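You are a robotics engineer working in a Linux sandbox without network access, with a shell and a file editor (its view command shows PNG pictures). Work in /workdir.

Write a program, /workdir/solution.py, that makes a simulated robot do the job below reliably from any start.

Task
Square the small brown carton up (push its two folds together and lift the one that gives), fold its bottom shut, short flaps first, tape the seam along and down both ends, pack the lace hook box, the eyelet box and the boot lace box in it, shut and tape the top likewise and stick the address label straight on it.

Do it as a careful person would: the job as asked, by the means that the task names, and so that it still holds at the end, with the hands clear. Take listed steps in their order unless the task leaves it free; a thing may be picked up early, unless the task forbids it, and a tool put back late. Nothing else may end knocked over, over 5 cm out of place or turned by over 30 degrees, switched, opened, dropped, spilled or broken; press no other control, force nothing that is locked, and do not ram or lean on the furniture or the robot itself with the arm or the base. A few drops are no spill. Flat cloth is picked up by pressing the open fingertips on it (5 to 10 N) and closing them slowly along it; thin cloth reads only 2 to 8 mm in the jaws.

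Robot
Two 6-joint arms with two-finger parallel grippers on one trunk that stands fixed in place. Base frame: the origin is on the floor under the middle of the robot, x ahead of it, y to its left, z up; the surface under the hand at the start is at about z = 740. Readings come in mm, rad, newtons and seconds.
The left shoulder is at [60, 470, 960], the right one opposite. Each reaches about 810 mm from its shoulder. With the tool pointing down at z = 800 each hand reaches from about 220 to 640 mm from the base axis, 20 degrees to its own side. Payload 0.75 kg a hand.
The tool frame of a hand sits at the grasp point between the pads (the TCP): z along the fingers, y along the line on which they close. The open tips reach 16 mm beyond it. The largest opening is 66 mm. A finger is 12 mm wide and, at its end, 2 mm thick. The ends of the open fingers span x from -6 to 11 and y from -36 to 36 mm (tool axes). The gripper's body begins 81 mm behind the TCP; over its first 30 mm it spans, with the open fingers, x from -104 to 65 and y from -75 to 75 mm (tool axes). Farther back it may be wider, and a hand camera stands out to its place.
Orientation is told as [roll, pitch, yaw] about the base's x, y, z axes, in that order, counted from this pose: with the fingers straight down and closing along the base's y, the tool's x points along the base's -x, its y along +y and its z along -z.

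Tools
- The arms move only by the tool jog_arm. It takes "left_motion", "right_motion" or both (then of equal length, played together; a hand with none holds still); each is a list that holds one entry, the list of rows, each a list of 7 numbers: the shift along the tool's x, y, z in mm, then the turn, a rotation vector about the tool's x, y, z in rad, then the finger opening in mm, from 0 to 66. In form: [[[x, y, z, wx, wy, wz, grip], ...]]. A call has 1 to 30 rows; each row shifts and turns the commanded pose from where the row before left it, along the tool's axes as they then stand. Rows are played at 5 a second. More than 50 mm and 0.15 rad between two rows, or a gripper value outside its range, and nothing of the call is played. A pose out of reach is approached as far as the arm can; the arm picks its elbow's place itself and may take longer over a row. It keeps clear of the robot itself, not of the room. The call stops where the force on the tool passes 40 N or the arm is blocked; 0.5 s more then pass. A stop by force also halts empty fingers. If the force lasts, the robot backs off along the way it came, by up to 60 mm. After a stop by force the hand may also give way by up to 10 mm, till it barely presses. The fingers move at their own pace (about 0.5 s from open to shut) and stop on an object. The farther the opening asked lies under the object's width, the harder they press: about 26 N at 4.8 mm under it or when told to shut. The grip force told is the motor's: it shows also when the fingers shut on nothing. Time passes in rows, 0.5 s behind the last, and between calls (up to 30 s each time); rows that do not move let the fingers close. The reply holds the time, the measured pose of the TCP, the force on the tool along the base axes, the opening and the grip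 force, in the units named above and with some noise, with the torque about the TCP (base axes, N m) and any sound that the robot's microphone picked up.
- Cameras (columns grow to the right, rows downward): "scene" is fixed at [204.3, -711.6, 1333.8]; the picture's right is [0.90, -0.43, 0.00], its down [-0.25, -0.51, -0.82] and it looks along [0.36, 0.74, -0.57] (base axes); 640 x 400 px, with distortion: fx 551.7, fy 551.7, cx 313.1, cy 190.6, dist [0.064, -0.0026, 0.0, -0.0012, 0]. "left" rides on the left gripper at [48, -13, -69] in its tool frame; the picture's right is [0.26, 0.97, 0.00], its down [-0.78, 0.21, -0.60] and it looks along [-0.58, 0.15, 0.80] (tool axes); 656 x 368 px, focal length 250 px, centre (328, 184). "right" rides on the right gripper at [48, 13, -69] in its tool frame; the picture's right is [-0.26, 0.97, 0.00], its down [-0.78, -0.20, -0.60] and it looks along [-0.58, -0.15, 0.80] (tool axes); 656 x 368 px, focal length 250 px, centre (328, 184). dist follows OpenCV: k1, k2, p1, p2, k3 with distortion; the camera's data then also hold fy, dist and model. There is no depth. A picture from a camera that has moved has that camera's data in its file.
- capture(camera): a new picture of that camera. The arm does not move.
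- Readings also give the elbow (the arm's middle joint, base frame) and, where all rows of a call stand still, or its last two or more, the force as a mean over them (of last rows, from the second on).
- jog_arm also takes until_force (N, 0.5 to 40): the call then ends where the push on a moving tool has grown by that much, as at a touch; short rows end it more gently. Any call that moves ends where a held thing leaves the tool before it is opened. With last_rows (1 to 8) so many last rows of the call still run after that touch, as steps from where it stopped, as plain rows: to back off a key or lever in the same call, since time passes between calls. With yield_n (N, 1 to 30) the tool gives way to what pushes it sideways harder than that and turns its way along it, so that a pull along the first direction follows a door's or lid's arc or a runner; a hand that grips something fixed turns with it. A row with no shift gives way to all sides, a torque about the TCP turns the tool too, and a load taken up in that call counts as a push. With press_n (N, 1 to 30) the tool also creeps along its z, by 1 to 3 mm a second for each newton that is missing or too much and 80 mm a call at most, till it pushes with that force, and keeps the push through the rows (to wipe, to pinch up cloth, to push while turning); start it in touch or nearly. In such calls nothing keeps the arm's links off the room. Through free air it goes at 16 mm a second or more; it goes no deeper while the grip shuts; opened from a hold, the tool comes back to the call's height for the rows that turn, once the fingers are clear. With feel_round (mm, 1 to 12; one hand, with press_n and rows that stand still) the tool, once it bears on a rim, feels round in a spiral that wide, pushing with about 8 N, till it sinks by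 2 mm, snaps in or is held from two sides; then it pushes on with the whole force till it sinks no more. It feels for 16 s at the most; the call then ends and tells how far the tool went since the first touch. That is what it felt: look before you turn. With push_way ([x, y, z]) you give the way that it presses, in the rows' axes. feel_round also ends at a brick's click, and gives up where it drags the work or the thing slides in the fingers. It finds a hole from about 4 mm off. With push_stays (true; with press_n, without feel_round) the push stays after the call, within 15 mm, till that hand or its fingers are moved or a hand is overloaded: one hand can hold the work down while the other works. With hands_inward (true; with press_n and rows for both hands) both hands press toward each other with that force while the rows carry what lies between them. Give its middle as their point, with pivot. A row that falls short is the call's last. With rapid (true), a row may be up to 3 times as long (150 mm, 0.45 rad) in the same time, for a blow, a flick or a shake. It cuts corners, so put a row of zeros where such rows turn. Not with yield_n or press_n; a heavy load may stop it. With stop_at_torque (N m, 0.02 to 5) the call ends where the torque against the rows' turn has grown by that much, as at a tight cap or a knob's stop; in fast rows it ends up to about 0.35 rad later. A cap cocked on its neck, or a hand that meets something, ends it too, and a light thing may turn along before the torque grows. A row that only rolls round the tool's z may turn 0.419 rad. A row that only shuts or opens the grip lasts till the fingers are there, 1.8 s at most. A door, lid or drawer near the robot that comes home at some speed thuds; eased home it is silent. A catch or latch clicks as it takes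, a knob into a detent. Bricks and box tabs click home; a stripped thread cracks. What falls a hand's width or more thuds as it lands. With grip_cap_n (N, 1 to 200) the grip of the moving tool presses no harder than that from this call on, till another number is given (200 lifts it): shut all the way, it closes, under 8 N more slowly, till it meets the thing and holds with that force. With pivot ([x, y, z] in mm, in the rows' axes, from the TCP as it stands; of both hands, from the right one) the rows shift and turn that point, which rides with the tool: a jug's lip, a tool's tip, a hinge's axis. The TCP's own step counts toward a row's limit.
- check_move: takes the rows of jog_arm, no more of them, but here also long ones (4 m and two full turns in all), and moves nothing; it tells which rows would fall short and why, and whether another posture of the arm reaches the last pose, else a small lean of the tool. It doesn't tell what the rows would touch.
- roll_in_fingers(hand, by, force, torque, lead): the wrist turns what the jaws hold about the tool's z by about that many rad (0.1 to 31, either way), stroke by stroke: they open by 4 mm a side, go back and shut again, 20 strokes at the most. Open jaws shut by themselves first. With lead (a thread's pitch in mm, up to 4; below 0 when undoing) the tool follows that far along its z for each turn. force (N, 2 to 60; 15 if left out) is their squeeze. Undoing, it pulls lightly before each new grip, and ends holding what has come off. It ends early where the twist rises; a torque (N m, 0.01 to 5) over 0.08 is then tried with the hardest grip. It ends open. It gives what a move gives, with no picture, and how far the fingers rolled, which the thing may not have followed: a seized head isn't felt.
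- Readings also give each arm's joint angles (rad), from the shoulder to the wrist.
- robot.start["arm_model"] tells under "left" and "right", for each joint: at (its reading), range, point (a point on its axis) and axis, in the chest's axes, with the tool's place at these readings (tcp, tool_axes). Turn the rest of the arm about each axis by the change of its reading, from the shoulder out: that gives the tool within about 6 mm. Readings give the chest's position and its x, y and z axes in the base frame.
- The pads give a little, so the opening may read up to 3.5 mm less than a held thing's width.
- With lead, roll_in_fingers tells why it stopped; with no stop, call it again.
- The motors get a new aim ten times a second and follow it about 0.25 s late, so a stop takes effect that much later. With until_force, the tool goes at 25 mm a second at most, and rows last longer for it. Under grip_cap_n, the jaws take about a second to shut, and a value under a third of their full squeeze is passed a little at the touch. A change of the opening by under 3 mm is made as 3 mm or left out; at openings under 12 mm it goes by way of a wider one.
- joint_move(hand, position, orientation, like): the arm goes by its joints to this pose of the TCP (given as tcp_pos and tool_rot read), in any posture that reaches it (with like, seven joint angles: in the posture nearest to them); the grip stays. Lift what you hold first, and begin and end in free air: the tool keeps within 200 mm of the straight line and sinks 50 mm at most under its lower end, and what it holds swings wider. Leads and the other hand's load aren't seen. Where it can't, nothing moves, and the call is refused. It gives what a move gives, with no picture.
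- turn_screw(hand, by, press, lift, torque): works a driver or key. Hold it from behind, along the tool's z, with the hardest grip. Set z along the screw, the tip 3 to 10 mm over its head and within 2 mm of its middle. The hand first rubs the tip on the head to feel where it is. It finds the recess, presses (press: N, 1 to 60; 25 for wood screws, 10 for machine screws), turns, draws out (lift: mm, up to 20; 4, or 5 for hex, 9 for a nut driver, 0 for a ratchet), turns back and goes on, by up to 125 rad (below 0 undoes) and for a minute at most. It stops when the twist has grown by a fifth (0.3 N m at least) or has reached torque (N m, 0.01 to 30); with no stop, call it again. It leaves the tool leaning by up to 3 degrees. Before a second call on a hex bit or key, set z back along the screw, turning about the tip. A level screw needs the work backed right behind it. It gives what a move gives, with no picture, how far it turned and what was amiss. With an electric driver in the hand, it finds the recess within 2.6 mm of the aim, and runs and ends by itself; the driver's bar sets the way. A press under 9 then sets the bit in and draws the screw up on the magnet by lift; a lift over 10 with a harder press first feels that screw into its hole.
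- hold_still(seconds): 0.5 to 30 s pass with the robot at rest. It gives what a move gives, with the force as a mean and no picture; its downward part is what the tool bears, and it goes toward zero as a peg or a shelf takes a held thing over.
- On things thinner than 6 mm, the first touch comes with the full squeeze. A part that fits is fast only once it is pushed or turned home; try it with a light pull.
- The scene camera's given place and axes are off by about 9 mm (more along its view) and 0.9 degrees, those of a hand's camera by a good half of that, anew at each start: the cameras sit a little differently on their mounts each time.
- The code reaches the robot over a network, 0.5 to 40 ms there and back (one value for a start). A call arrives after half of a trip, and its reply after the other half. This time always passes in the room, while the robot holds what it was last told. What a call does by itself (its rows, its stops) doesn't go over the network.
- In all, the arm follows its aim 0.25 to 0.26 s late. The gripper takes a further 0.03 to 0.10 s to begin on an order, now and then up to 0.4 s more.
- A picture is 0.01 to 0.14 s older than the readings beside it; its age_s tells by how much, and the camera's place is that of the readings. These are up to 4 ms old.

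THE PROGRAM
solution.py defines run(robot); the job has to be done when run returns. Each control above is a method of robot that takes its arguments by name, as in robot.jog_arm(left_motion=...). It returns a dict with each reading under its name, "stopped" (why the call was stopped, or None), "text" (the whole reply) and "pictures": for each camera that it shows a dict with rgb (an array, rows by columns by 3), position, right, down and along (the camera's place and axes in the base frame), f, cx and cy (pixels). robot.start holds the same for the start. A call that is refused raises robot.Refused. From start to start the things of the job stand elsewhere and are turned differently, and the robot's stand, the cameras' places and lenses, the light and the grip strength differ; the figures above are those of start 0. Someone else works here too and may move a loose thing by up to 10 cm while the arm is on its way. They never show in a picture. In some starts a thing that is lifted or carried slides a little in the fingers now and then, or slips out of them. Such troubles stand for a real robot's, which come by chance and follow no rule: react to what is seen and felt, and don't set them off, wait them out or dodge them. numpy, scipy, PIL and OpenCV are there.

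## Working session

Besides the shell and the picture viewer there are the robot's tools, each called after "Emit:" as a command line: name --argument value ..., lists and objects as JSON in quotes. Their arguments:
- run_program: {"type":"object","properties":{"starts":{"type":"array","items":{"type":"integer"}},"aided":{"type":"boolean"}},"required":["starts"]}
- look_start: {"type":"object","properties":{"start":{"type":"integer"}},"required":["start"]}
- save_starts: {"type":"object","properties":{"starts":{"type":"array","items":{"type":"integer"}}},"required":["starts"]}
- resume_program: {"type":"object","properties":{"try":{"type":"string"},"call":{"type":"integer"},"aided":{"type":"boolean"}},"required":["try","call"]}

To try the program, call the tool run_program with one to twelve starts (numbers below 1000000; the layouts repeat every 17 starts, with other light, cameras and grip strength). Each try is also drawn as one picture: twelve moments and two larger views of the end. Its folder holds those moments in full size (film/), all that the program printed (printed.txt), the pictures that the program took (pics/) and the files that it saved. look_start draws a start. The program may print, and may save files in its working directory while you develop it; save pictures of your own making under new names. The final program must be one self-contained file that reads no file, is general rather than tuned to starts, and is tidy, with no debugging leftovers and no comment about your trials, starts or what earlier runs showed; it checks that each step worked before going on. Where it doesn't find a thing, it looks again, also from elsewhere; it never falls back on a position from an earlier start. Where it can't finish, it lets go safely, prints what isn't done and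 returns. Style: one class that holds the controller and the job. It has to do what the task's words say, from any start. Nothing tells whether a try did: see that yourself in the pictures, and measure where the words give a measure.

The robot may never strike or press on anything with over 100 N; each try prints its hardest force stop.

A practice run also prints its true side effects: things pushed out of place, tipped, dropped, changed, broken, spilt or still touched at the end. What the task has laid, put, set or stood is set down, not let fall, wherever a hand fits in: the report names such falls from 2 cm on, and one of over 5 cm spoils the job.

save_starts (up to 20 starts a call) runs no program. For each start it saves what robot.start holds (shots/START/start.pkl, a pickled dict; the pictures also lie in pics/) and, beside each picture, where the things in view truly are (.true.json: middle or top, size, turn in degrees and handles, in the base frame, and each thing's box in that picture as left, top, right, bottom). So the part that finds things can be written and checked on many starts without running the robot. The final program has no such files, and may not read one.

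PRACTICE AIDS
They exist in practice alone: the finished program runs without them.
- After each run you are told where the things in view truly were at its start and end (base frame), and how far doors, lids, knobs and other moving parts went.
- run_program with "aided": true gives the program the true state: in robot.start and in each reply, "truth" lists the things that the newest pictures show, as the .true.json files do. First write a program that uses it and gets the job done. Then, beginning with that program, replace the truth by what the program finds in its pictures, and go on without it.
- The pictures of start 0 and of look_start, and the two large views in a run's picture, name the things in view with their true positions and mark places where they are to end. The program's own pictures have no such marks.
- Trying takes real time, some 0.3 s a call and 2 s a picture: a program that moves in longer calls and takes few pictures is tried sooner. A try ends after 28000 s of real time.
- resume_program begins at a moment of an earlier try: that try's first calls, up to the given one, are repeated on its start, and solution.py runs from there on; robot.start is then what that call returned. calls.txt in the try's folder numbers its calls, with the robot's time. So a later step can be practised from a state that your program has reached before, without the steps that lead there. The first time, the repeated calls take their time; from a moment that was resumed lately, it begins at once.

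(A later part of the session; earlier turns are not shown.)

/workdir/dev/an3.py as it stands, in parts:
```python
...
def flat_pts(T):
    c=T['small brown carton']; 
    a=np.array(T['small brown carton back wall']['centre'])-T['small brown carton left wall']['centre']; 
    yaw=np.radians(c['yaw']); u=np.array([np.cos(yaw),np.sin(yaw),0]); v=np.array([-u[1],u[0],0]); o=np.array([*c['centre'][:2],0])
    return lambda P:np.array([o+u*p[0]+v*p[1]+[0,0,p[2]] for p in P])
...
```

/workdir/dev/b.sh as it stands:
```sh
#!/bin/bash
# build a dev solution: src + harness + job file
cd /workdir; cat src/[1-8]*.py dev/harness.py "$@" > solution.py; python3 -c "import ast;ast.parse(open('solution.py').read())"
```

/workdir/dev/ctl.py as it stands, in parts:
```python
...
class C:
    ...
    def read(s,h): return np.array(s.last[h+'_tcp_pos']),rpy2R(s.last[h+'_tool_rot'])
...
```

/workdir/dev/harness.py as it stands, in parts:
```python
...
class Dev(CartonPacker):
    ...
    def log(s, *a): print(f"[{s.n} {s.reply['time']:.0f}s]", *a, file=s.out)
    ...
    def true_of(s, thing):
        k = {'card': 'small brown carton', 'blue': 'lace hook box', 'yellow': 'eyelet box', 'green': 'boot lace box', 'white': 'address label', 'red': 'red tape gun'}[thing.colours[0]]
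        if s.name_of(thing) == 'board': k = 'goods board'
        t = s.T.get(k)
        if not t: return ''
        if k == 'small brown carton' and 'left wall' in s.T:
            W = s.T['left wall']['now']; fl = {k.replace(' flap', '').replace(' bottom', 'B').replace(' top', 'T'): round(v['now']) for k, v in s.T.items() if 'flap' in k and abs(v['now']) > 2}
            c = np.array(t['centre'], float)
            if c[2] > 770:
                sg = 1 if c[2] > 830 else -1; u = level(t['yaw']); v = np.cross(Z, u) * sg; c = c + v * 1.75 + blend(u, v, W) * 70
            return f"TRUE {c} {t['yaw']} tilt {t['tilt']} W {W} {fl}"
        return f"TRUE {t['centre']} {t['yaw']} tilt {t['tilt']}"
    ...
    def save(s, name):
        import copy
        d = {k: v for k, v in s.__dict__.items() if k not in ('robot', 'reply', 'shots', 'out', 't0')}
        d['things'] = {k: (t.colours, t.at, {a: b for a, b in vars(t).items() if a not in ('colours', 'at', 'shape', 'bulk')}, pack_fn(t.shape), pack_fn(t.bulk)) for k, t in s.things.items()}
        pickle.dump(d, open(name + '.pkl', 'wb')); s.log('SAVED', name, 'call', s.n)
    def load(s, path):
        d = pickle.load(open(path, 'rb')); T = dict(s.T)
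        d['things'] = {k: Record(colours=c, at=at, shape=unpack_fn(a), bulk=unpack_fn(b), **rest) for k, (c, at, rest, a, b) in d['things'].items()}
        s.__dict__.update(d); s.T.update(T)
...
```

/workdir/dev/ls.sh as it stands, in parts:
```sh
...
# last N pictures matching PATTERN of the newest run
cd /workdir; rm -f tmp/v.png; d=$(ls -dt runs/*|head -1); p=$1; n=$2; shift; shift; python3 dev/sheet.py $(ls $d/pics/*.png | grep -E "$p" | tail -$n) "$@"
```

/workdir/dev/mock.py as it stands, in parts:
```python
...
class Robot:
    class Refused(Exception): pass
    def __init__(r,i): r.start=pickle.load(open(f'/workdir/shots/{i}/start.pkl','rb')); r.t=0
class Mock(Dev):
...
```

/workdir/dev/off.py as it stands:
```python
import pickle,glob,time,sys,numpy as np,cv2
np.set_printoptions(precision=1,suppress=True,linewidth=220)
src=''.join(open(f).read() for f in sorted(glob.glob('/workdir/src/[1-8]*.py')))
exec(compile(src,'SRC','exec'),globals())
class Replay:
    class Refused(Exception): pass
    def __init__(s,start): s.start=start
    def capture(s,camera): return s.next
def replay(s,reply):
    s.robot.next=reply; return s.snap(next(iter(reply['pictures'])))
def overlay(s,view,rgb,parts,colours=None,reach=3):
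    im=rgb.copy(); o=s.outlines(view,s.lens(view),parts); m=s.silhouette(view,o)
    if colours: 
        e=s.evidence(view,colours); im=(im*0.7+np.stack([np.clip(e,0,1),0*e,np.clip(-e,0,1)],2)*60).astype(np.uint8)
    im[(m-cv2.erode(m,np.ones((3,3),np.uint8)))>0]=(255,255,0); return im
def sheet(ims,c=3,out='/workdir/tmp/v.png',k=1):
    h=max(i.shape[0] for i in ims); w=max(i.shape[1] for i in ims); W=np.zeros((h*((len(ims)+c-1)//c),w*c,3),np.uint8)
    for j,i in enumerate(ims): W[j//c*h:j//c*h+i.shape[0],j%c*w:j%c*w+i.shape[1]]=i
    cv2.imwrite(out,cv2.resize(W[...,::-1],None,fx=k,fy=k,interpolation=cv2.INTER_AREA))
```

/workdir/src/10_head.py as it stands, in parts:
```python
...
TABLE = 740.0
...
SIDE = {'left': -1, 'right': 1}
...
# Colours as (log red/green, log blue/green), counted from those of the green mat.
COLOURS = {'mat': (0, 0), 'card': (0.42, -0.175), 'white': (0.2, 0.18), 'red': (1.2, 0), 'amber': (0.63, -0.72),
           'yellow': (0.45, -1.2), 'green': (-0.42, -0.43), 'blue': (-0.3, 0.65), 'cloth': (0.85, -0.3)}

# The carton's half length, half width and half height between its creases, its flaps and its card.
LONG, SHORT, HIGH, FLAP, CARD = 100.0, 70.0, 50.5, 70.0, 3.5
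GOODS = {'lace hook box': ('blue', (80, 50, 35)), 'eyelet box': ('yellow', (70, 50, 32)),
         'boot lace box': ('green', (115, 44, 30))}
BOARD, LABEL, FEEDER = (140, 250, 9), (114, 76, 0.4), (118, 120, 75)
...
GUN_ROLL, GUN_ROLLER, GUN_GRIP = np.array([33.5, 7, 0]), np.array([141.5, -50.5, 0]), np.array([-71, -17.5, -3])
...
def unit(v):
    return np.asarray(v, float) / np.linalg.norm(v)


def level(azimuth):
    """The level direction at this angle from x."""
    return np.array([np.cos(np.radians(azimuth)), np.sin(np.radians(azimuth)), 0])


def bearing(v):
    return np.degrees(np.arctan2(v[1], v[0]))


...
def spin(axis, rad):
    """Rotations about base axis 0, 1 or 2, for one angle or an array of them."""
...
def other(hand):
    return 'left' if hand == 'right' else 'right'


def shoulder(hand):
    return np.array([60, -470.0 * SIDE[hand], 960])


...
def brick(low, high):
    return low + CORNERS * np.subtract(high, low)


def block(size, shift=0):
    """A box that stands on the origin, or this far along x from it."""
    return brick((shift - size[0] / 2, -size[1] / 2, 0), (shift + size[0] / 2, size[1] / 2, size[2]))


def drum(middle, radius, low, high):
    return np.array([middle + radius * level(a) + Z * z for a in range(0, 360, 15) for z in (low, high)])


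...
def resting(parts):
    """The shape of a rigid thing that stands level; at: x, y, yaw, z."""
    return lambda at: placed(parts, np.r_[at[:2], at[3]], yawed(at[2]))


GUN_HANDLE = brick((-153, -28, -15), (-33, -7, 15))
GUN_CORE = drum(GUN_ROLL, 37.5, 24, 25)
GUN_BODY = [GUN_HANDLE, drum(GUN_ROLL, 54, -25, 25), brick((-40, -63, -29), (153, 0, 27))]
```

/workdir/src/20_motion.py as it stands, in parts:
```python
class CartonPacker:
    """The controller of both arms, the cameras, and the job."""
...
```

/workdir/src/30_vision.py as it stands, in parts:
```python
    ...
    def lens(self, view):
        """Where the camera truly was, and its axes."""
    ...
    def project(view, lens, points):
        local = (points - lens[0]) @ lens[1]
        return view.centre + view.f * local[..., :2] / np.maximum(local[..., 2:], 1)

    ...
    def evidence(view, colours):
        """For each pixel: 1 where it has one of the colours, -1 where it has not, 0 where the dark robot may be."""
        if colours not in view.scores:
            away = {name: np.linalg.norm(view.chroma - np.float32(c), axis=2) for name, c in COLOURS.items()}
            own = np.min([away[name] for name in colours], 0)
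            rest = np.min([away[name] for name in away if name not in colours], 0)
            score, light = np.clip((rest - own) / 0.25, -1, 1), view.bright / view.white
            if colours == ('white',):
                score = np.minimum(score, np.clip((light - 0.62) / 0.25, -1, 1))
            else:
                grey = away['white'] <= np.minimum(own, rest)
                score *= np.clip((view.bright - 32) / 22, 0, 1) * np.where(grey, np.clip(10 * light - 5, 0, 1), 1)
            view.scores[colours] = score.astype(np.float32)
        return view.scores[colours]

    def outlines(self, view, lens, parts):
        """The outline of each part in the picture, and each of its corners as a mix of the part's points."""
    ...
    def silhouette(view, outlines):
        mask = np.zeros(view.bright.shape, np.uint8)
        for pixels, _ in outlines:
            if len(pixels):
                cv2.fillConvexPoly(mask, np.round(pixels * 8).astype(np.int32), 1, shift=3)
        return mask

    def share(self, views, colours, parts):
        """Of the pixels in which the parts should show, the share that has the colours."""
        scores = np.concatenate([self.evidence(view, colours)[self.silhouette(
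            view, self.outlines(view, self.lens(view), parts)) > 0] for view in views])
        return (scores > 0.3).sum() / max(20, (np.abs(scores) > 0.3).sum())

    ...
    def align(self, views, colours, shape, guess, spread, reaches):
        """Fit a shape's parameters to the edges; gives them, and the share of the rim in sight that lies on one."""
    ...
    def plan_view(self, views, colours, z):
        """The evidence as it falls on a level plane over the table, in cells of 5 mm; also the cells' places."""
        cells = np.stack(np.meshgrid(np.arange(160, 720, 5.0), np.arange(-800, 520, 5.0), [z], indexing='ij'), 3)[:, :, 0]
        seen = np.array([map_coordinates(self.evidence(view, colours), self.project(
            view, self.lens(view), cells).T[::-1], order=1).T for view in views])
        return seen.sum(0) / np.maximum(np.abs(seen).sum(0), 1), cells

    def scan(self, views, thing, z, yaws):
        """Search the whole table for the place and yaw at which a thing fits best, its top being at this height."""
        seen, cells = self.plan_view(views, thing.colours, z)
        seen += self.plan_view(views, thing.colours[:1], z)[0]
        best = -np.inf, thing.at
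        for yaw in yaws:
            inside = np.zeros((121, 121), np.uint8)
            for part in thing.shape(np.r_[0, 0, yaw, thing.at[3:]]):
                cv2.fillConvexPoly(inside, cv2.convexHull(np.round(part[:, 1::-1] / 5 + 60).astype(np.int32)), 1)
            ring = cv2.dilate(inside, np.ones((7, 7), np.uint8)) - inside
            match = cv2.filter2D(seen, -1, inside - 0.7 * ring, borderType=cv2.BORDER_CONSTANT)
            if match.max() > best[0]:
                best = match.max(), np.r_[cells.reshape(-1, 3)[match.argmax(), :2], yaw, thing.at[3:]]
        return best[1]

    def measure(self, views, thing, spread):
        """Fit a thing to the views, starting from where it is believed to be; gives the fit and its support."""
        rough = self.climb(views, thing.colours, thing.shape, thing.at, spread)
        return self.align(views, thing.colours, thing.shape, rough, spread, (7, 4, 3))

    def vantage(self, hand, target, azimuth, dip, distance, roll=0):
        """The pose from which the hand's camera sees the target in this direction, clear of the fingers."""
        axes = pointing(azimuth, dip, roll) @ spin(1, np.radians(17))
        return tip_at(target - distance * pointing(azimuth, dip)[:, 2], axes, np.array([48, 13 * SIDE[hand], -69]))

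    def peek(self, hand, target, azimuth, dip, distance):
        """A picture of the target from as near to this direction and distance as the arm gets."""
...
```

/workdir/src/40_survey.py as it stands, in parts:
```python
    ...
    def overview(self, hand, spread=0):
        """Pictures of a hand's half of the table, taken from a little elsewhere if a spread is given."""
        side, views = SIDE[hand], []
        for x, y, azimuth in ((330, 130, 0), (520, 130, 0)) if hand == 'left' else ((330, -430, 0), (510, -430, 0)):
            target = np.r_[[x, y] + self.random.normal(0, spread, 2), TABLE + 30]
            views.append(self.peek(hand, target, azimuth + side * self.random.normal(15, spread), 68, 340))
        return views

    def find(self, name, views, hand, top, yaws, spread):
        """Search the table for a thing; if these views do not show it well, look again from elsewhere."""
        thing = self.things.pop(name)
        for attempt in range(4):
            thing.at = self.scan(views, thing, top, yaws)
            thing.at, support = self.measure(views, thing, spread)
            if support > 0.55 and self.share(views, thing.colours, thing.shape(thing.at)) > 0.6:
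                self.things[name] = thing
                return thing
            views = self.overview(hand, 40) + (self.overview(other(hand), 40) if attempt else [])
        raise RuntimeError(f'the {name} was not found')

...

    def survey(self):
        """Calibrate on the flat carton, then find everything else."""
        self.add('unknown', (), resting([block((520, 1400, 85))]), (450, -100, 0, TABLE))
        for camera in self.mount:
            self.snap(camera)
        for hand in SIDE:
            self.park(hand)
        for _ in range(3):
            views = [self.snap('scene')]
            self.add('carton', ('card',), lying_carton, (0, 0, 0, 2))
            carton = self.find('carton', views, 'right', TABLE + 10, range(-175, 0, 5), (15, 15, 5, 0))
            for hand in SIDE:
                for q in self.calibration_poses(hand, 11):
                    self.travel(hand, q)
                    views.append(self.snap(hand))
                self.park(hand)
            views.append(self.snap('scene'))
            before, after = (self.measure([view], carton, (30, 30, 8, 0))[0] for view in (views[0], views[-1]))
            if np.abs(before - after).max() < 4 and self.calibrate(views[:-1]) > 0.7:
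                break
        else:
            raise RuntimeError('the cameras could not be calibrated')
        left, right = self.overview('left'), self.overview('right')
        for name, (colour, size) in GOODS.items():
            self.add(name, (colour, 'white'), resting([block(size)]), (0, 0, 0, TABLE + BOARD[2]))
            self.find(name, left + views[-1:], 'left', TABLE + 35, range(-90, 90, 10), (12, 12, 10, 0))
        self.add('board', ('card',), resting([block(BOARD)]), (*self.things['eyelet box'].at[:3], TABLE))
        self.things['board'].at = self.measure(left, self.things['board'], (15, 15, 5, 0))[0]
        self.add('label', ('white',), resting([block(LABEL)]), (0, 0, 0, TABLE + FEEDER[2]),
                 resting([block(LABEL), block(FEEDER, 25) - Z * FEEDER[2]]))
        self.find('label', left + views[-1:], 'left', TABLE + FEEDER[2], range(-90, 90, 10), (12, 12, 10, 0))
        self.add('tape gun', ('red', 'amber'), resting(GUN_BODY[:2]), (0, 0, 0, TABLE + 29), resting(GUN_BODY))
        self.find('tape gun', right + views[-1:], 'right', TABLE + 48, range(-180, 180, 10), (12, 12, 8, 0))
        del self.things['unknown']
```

```bash
cd /workdir; cat >> dev/off.py <<'E'
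def load_run(d):
    """views of a dev run, with the calibration that held at its end"""
    S=pickle.load(open(d+'/shots.pkl','rb')); F=sorted(glob.glob(d+'/pics/*.png'),key=lambda f:int(f.split('/')[-1].split('_')[0]))[-len(S):]
    s=CartonPacker(Replay(S[0]['reply'])); s.nominal=S[-1]['nominal']; s.mount=S[-1]['mount']; V=[]
    for h in SIDE: s.arm[h].offset=S[-1]['off'][h]
    for x,f in zip(S,F):
        assert x['cam'] in f.split('/')[-1],(x['cam'],f)
        rgb=cv2.imread(f)[...,::-1].copy(); s.reply=x['reply']; v=replay(s,{'pictures':{x['cam']:{**x['pic'],'rgb':rgb}}}); v.rgb=rgb; v.T=x['T']; v.shot=x; V.append(v)
    return s,V
def classes(v):
    pal={'mat':(60,140,90),'card':(190,140,80),'white':(230,230,230),'red':(255,0,0),'amber':(255,150,0),'yellow':(255,255,0),'green':(0,255,0),'blue':(0,0,255),'cloth':(255,0,255)}
    k=np.argmin([np.linalg.norm(v.chroma-np.float32(c),axis=2) for c in COLOURS.values()],0)
    return (np.array([pal.get(n,(0,255,255)) for n in COLOURS])[k]*np.clip((v.bright-32)/22,0,1)[...,None]).astype(np.uint8)
E
cat > dev/t4.py <<'E'
exec(open('/workdir/dev/off.py').read())
s,V=load_run('runs/062_start3'); sheet([x for i in (27,28,29) for x in (V[i].rgb,classes(V[i]))],2,k=0.8)
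E
python3 dev/t4.py
```

```text
(no output)
```

View /workdir/tmp/v.png

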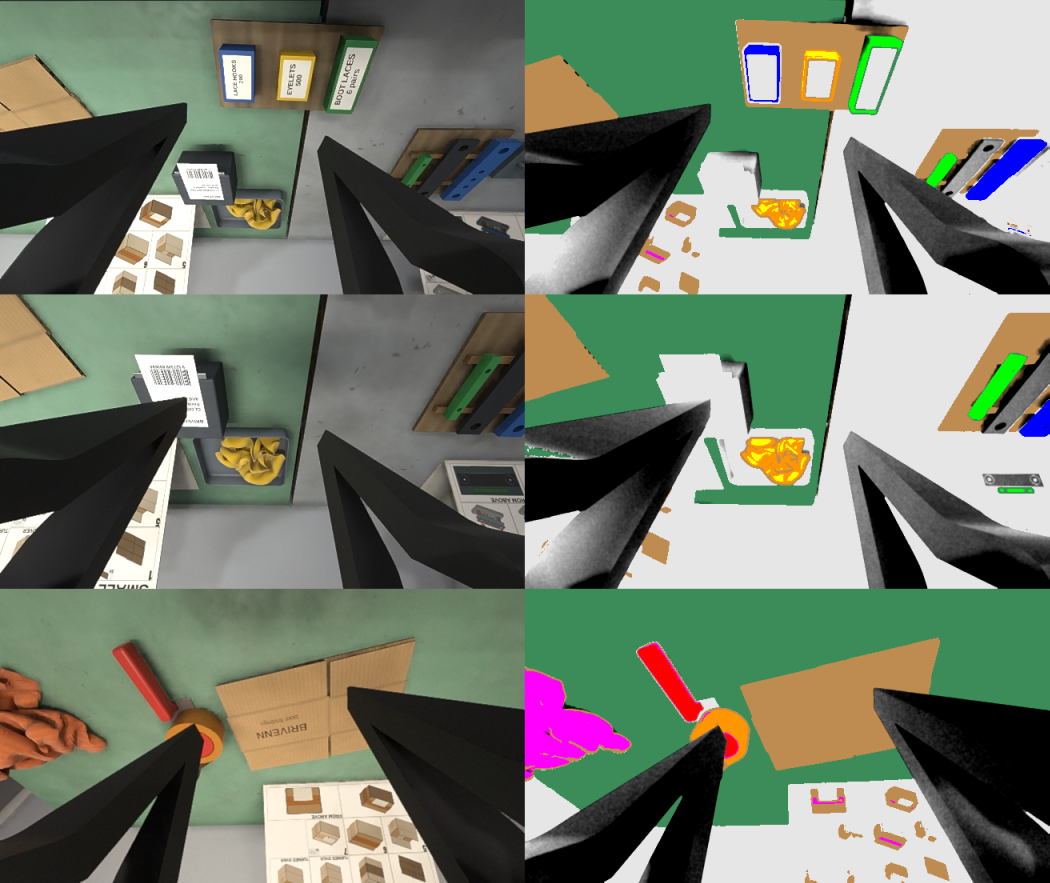

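```bash
cd /workdir; cat > dev/t5.py <<'E'
exec(open('/workdir/dev/off.py').read()); import json
np.set_printoptions(precision=2)
R={}
for i in range(17):
    st=pickle.load(open(f'shots/{i}/start.pkl','rb')); s=CartonPacker(Replay(st))
    for cam in ('scene','left','right'):
        pic=dict(st['pictures'][cam]); pic.pop('dist',None); v=replay(s,{'pictures':{cam:pic}})
        for t in json.load(open(f'shots/{i}/pics/000_{cam}.true.json'))['things']:
            k={'lace hook box':'blue','eyelet box':'yellow','boot lace box':'green','small brown carton back wall':'card','address label':'white','goods board':'board'}.get(t['name'])
            if not k or 'box' not in t: continue
            l,tp,r,b=t['box']; c=v.chroma[max(tp,0):b,max(l,0):r].reshape(-1,2); V=v.bright[max(tp,0):b,max(l,0):r].ravel(); p=np.array(COLOURS.get(k,COLOURS['card']))
            m=(np.linalg.norm(c-p,axis=1)<{'card':.22,'board':.25,'white':.15}.get(k,.5))&(V>(0.7*v.white if k=='white' else 45))
            if k in('blue','yellow','green'): m&=(c@unit(p)>0.45*np.linalg.norm(p))
            if m.sum()>80: R.setdefault(k,[]).append(np.r_[np.median(c[m],0),np.median(V[m]),np.median(V[m])/v.white])
        R.setdefault('matraw',[]).append(np.r_[s.mat_colour[cam][0] if s.mat_colour[cam] else (-.25,-.2),v.white,0])
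for k,a in R.items(): print(k,len(a),*np.percentile(a,[0,10,50,90,100],axis=0))
E
python3 dev/t5.py
```

```text
blue 36 [-0.23  0.49 48.72  0.34] [-0.2   0.54 59.4   0.37] [-0.1   0.59 94.05  0.6 ] [ -0.05   0.62 137.88   0.89] [ -0.01   0.65 157.98   1.27]
yellow 36 [ 0.39 -1.27 62.81  0.37] [ 0.39 -1.16 86.1   0.53] [  0.44  -1.05 119.05   0.73] [  0.46  -0.77 203.89   1.36] [  0.47  -0.75 219.96   1.48]
green 43 [-0.41 -0.45 52.96  0.28] [-0.38 -0.42 57.06  0.35] [-0.33 -0.37 84.43  0.48] [ -0.25  -0.29 125.68   0.77] [ -0.22  -0.26 136.26   0.93]
white 46 [  0.14   0.13 163.3    1.12] [  0.19   0.13 204.72   1.25] [  0.22   0.15 233.32   1.46] [  0.23   0.18 252.83   1.66] [  0.26   0.22 258.25   1.78]
board 46 [ 0.34 -0.12 77.69  0.44] [ 0.35 -0.11 84.03  0.55] [  0.36  -0.09 104.15   0.67] [  0.37  -0.08 118.58   0.73] [  0.38  -0.07 132.01   0.81]
card 47 [  0.4   -0.18 104.41   0.8 ] [  0.41  -0.18 138.93   0.87] [  0.43  -0.17 151.58   0.96] [  0.44  -0.16 183.66   1.1 ] [  0.44  -0.16 188.3    1.15]
matraw 51 [ -0.3   -0.23 123.93   0.  ] [ -0.26  -0.21 141.31   0.  ] [ -0.21  -0.17 158.79   0.  ] [ -0.17  -0.13 185.87   0.  ] [ -0.14  -0.09 195.44   0.  ]
```

```bash
cd /workdir; python3 - <<'E'
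def sub(p,a,b):
    s=open(p).read(); assert a in s,(p,a); open(p,'w').write(s.replace(a,b))
s=open('src/10_head.py').read(); i=s.index("COLOURS = {"); j=s.index("# The carton's half")
s=s[:i]+"""COLOURS = {'mat': [(0, 0)], 'card': [(0.42, -0.175)], 'white': [(0.21, 0.16)], 'red': [(1.15, 0.03)],
           'amber': [(0.63, -0.55), (0.7, -0.9)], 'yellow': [(0.44, -1.15), (0.42, -0.75)], 'green': [(-0.32, -0.36)],
           'blue': [(-0.12, 0.58)], 'cloth': [(0.85, -0.3)]}

"""+s[j:]; open('src/10_head.py','w').write(s)
sub('src/30_vision.py',"""            away = {name: np.linalg.norm(view.chroma - np.float32(c), axis=2) for name, c in COLOURS.items()}
""","""            away = {name: np.min([np.hypot(view.chroma[..., 0] - a, view.chroma[..., 1] - b) for a, b in shades], 0)
                    for name, shades in COLOURS.items()}
""")
sub('dev/off.py',"np.linalg.norm(v.chroma-np.float32(c),axis=2) for c in COLOURS.values()","np.min([np.linalg.norm(v.chroma-np.float32(c),axis=2) for c in cs],0) for cs in COLOURS.values()")
E
cat > dev/t4.py <<'E'
exec(open('/workdir/dev/off.py').read())
np.set_printoptions(precision=2)
s,V=load_run('runs/062_start3'); U=[v for v in V if v.camera=='right' and 'red tape gun' in v.shot['fresh']]
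g=Record(colours=('red','amber'),shape=resting(GUN_BODY[:2]),at=np.array([450,-600,14,769.]))
g.at,sup=s.measure(U,g,(8,8,5,3)); print(len(U),g.at,sup)
def shape(x): return resting([brick((x[4],x[6],x[8]),(x[5],x[7],x[9])),drum(GUN_ROLL+[0,x[13],0],x[10],x[11],x[12])])(x)
x,sup=s.align(U,g.colours,shape,np.r_[g.at,-153,-33,-28,-7,-15,15,54,-25,25,7-7],[8,8,5,0,5,0,5,5,5,5,5,5,5,0],(6,4,3,3)); print(x,sup)
for nm,part in (('core',drum(GUN_ROLL,30,24,25)),('rolltop',brick((33.5-50,0,24.5),(33.5-41,14,25))),('rolltop2',brick((26,-43,24.5),(40,-34,25))),('handle',brick((-140,-22,10),(-50,-13,12)))):
    print(nm,[np.r_[np.median(v.chroma[m],0),np.median(v.bright[m])] for v in U[::3] for m in [s.silhouette(v,s.outlines(v,s.lens(v),resting([part])(g.at)))>0] if m.sum()>10])
U.sort(key=lambda v:-s.silhouette(v,s.outlines(v,s.lens(v),shape(x))).sum())
def crop(v,im):
    c=s.project(v,s.lens(v),np.r_[g.at[:2],769]).astype(int); return cv2.getRectSubPix(im,(300,220),(float(c[0]),float(c[1])))
sheet([crop(v,overlay(s,v,v.rgb,shape(x))) for v in U[:4]]+[crop(v,classes(v)) for v in U[:4]],4,k=1.3)
E
python3 dev/t4.py
```

```text
10 [ 453.93 -605.5    12.92  763.71] 0.510569105691057
[ 451.04 -602.87   14.35  763.71 -153.85  -33.    -26.36  -11.5   -10.29   18.32   51.79  -19.21   29.44    0.  ] 0.7894736842105263
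core [array([ 0.18,  0.07, 43.45], dtype=float32), array([  1.27,   0.04, 238.04], dtype=float32), array([  1.17,   0.06, 217.48], dtype=float32)]
rolltop [array([ 0.22,  0.15, 37.99], dtype=float32), array([  0.6 ,  -0.62, 215.8 ], dtype=float32), array([  0.59,  -0.53, 213.91], dtype=float32)]
rolltop2 [array([ 0.26,  0.03, 37.36], dtype=float32), array([  0.62,  -0.72, 211.07], dtype=float32)]
handle [array([ 0.17,  0.04, 26.78], dtype=float32), array([  1.18,   0.05, 219.82], dtype=float32)]/workdir/dev/t4.py:10: RuntimeWarning: overflow encountered in scalar negative
  U.sort(key=lambda v:-s.silhouette(v,s.outlines(v,s.lens(v),shape(x))).sum())
```

View /workdir/tmp/v.png

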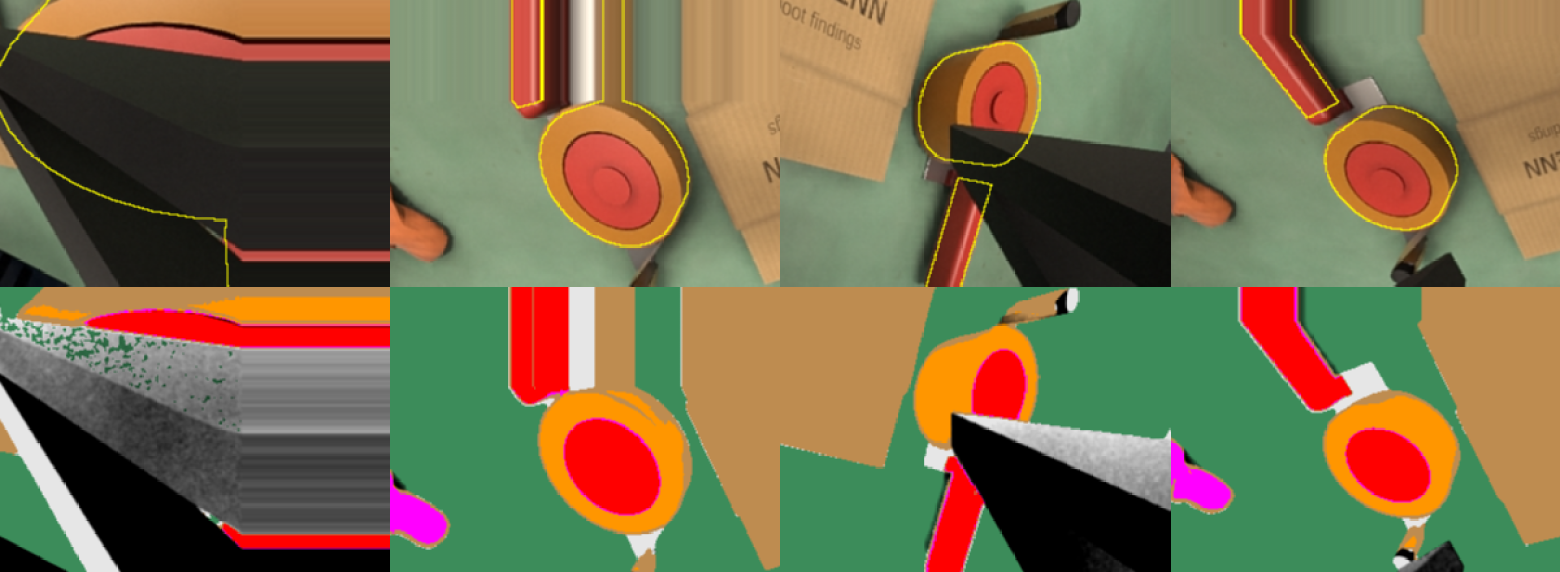

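```bash
cd /workdir; cat > dev/ed.py <<'E'
def sub(p,a,b):
    p='/workdir/'+p; s=open(p).read(); assert a in s,(p,a); open(p,'w').write(s.replace(a,b))
def cut(p,a,b,new):
    p='/workdir/'+p; s=open(p).read(); i=s.index(a); j=s.index(b,i) if b else len(s); open(p,'w').write(s[:i]+new+s[j:])
E
python3 - <<'E'
exec(open('/workdir/dev/ed.py').read())
sub('src/10_head.py',"[(0.63, -0.55), (0.7, -0.9)]","[(0.54, -0.45), (0.66, -0.75)]")
cut('src/30_vision.py',"    def scan(self","    def measure(",'''    def scan(self, views, thing, marks, z, yaws):
        """Search the table for the place and yaw at which a thing that shows all the marking colours fits best."""
        seen, cells = self.plan_view(views, thing.colours, z)
        marked = [np.maximum(self.plan_view(views, (mark,), z)[0], 0) for mark in marks]
        best = -np.inf, thing.at
        for yaw in yaws:
            inside = np.zeros((121, 121), np.uint8)
            for part in thing.shape(np.r_[0, 0, yaw, thing.at[3:]]):
                cv2.fillConvexPoly(inside, cv2.convexHull(np.round(part[:, 1::-1] / 5 + 60).astype(np.int32)), 1)
            near = cv2.dilate(inside, np.ones((7, 7), np.uint8))
            match = cv2.filter2D(seen, -1, 1.5 * inside - 0.5 * near, borderType=cv2.BORDER_CONSTANT)
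            for mark in marked:
                match *= np.minimum(1, cv2.filter2D(mark, -1, near / (0.15 * inside.sum())))
            if match.max() > best[0]:
                best = match.max(), np.r_[cells.reshape(-1, 3)[match.argmax(), :2], yaw, thing.at[3:]]
        return best[1]

''')
sub('src/30_vision.py',"spin(1, np.radians(17))","spin(1, np.radians(14))")
cut('src/40_survey.py',"    def find(self","    def survey(",'''    def find(self, name, views, hand):
        """Search the table for a thing; if these views do not show it well, look again from elsewhere."""
        thing = self.things.pop(name)
        top = np.vstack(thing.shape(thing.at))[:, 2].max() - 3
        for attempt in range(4):
            thing.at = self.scan(views, thing, thing.marks, top, thing.yaws)
            thing.at, support = self.measure(views, thing, (12, 12, 8, 0))
            if support > 0.55 and self.share(views, thing.colours, thing.shape(thing.at)) > 0.6:
                self.things[name] = thing
                return thing
            views = self.overview(hand, 40) + (self.overview(other(hand), 40) if attempt else [])
        raise RuntimeError(f'the {name} was not found')

    def add(self, name, shape, at, marks=(), more=(), yaws=range(-90, 90, 10), bulk=None):
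        """Enter a thing: its shape, the parameters of that, its marking and further colours, and what it fills."""
        self.things[name] = Record(shape=shape, at=np.array(at, float), marks=marks, colours=marks + more, yaws=yaws,
                                   bulk=bulk)

''')
sub('src/30_vision.py',"def scan(self, views, thing, marks, z, yaws):","def scan(self, views, thing, z):")
sub('src/30_vision.py',"for mark in marks]","for mark in thing.marks]")
sub('src/30_vision.py',"for yaw in yaws:","for yaw in thing.yaws:")
sub('src/40_survey.py',"self.scan(views, thing, thing.marks, top, thing.yaws)","self.scan(views, thing, top)")
sub('src/40_survey.py',"self.add('unknown', (), resting(","self.add('unknown', resting(")
sub('src/40_survey.py',"""            self.add('carton', ('card',), lying_carton, (0, 0, 0, 2))
            carton = self.find('carton', views, 'right', TABLE + 10, range(-175, 0, 5), (15, 15, 5, 0))""","""            self.add('carton', lying_carton, (0, 0, 0, 2), ('card',), ('amber',), range(-175, 0, 5))
            carton = self.find('carton', views, 'right')""")
cut('src/40_survey.py',"        left, right = self.overview",None,'''        left, right = self.overview('left') + views[-1:], self.overview('right') + views[-1:]
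        for name, (colour, size) in GOODS.items():
            self.add(name, resting([block(size)]), (0, 0, 0, TABLE + BOARD[2]), (colour, 'white'))
            self.find(name, left, 'left')
        self.add('board', resting([block(BOARD)]), (*self.things['eyelet box'].at[:3], TABLE), ('card',))
        self.things['board'].at = self.measure(left, self.things['board'], (15, 15, 5, 0))[0]
        self.add('label', resting([block(LABEL)]), (0, 0, 0, TABLE + FEEDER[2]), ('white',),
                 bulk=resting([block(LABEL), block(FEEDER, 25) - Z * FEEDER[2]]))
        self.find('label', left, 'left')
        self.add('tape gun', resting(GUN_BODY[:2]), (0, 0, 0, TABLE + 29), ('red', 'amber'), ('cloth',),
                 range(-180, 180, 10), resting(GUN_BODY))
        self.find('tape gun', right, 'right')
        del self.things['unknown']
''')
E
cat > dev/t4.py <<'E'
exec(open('/workdir/dev/off.py').read())
s,V=load_run('runs/062_start3'); U=[v for v in V if v.camera=='right' and 'red tape gun' in v.shot['fresh']]
g=Record(colours=('red','amber','cloth'),shape=resting(GUN_BODY[:2]),at=np.array([450,-600,14,769.]))
g.at,sup=s.measure(U,g,(8,8,5,3)); print(len(U),g.at,sup)
def shape(x): return resting([brick((x[4],x[6],x[8]),(x[5],x[7],x[9])),drum(GUN_ROLL,x[10],x[11],x[12])])(x)
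x,sup=s.align(U,g.colours,shape,np.r_[g.at[:3],769,-153,-28,-28,-7,-15,15,54,-25,25],[8,8,5,0,5,5,5,5,5,5,5,5,5],(6,4,3,3)); print(x,sup)
for name,(c,size) in GOODS.items():
    s.add(name, resting([block(size)]), (0, 0, 0, 749), (c, 'white')); t=s.things[name]; t.at=s.scan([V[26],V[27],V[28]],t,780); print(t.at,s.measure([V[26],V[27],V[28]],t,(12,12,8,0)),V[28].T[name]['centre'])
E
python3 dev/t4.py
```

```text
10 [ 454.5 -605.9   15.1  761.7] 0.6959761549925484
[ 450.6 -602.2   14.2  769.  -154.   -25.5  -27.6  -10.6  -16.4   13.3   52.2  -23.8   23.3] 0.8714918759231906
[320. 125. -10. 749.] (array([325.5, 123.8,  -2.3, 749. ]), np.float64(0.7803547066848568)) [321.0, 122.0, 766.0]
[325. 210.   0. 749.] (array([327.7, 210.2,  -2.7, 749. ]), np.float64(0.9186046511627908)) [324.0, 209.0, 765.0]
[295. 315. -90. 749.] (array([329. , 353.4, -70.9, 749. ]), np.float64(0.035012809564474806)) [326.0, 293.0, 764.0]
```

```bash
cd /workdir; cat >> dev/t4.py <<'E'
ims=[]
for vs in ([V[26]],[V[27]],[V[26],V[27],V[28]]):
  for col in (('green','white'),('green',),('white',)):
    e=s.plan_view(vs,col,776)[0][:,140:]; ims.append(np.stack([(e+1)*127]*3,2).astype(np.uint8))
sheet(ims,3,k=2.2)
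E
python3 dev/t4.py >/dev/null
```

```text
(no output)
```

View /workdir/tmp/v.png

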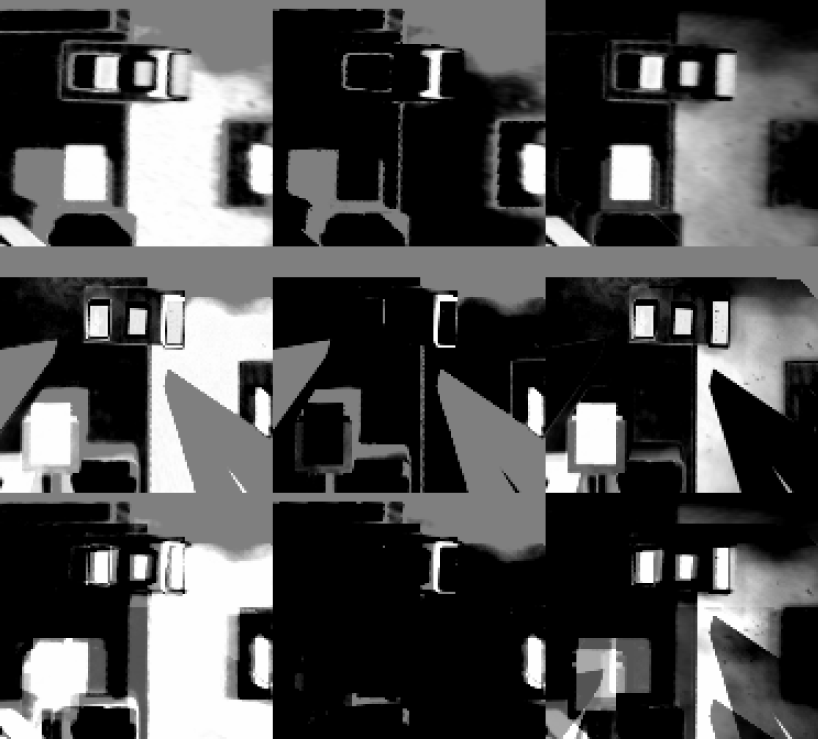

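```bash
cd /workdir; python3 - <<'E'
exec(open('/workdir/dev/ed.py').read())
cut('src/30_vision.py',"            own = np.min([away[name] for name in colours], 0)","            view.scores[colours] =",'''            light, score = view.bright / view.white, -1

            def nearness(names):
                own, rest = ([away[name] for name in away if (name in names) == wanted] for wanted in (True, False))
                return np.clip((np.min(rest, 0) - np.min(own, 0)) / 0.25, -1, 1)

            grey = nearness({'white'})
            if set(colours) - {'white'}:
                score = nearness(set(colours) - {'white'}) * np.clip((view.bright - 32) / 22, 0, 1)
                score *= np.where(grey > 0, np.clip(10 * light - 4.5, 0, 1), 1)
            if 'white' in colours:
                score = np.maximum(score, np.minimum(grey, np.clip((light - 0.92) / 0.2, -1, 1)))
''')
sub('src/10_head.py',"""GUN_HANDLE = brick((-153, -28, -15), (-33, -7, 15))
GUN_CORE = drum(GUN_ROLL, 37.5, 24, 25)
GUN_BODY = [GUN_HANDLE, drum(GUN_ROLL, 54, -25, 25), brick((-40, -63, -29), (153, 0, 27))]""","""GUN_BODY = [brick((-153.5, -27.5, -16), (-26, -10, 14)), drum(GUN_ROLL, 52.5, -24, 24),
            brick((-40, -63, -29), (153, 0, 27))]""")
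sub('src/40_survey.py',"for x, y, azimuth in ((330, 130, 0), (520, 130, 0)) if hand == 'left' else ((330, -430, 0), (510, -430, 0)):","for x, y in product((320, 490), [170 if hand == 'left' else -500]):")
sub('src/40_survey.py',"azimuth + side * self.random.normal(15, spread), 68, 340))","side * self.random.normal(12, spread), 70, 370))")
E
python3 dev/t4.py
cat > dev/j1.py <<'E'
def job(s):
    s.survey(); s.save('survey')
    for k in ('lace hook box','eyelet box','boot lace box','label','tape gun'):
        t=s.things[k]; h='right' if t.at[1]<-50 else 'left'; c=np.r_[t.at[:2],t.at[3]+15]-(level(t.at[2])*50 if k=='tape gun' else 0); az=bearing(c-shoulder(h))*.5
        s.measure([s.peek(h,c,az,70,230)],t,(6,6,5,0))
    s.log({k:(t.get('centre'),t.get('yaw'),t.get('size')) for k,t in s.T.items() if 'leaflet' in k or 'feeder' in k})
E
dev/b.sh dev/j1.py
```

```text
10 [ 450.9 -602.5   14.4  768. ] 0.8768545994065282
[ 450.5 -602.2   14.2  769.  -153.9  -25.5  -27.6  -10.7  -16.6   13.3   52.2  -23.9   23.4] 0.875
[320. 125.   0. 749.] (array([323.7, 123.5,  -2.6, 749. ]), np.float64(0.9804469273743016)) [321.0, 122.0, 766.0]
[325. 210.   0. 749.] (array([327.8, 210.2,  -2.8, 749. ]), np.float64(0.9055613850996852)) [324.0, 209.0, 765.0]
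[330. 285.   0. 749.] (array([330.4, 294.6,  -2.1, 749. ]), np.float64(0.8556461001164144)) [326.0, 293.0, 764.0]
```

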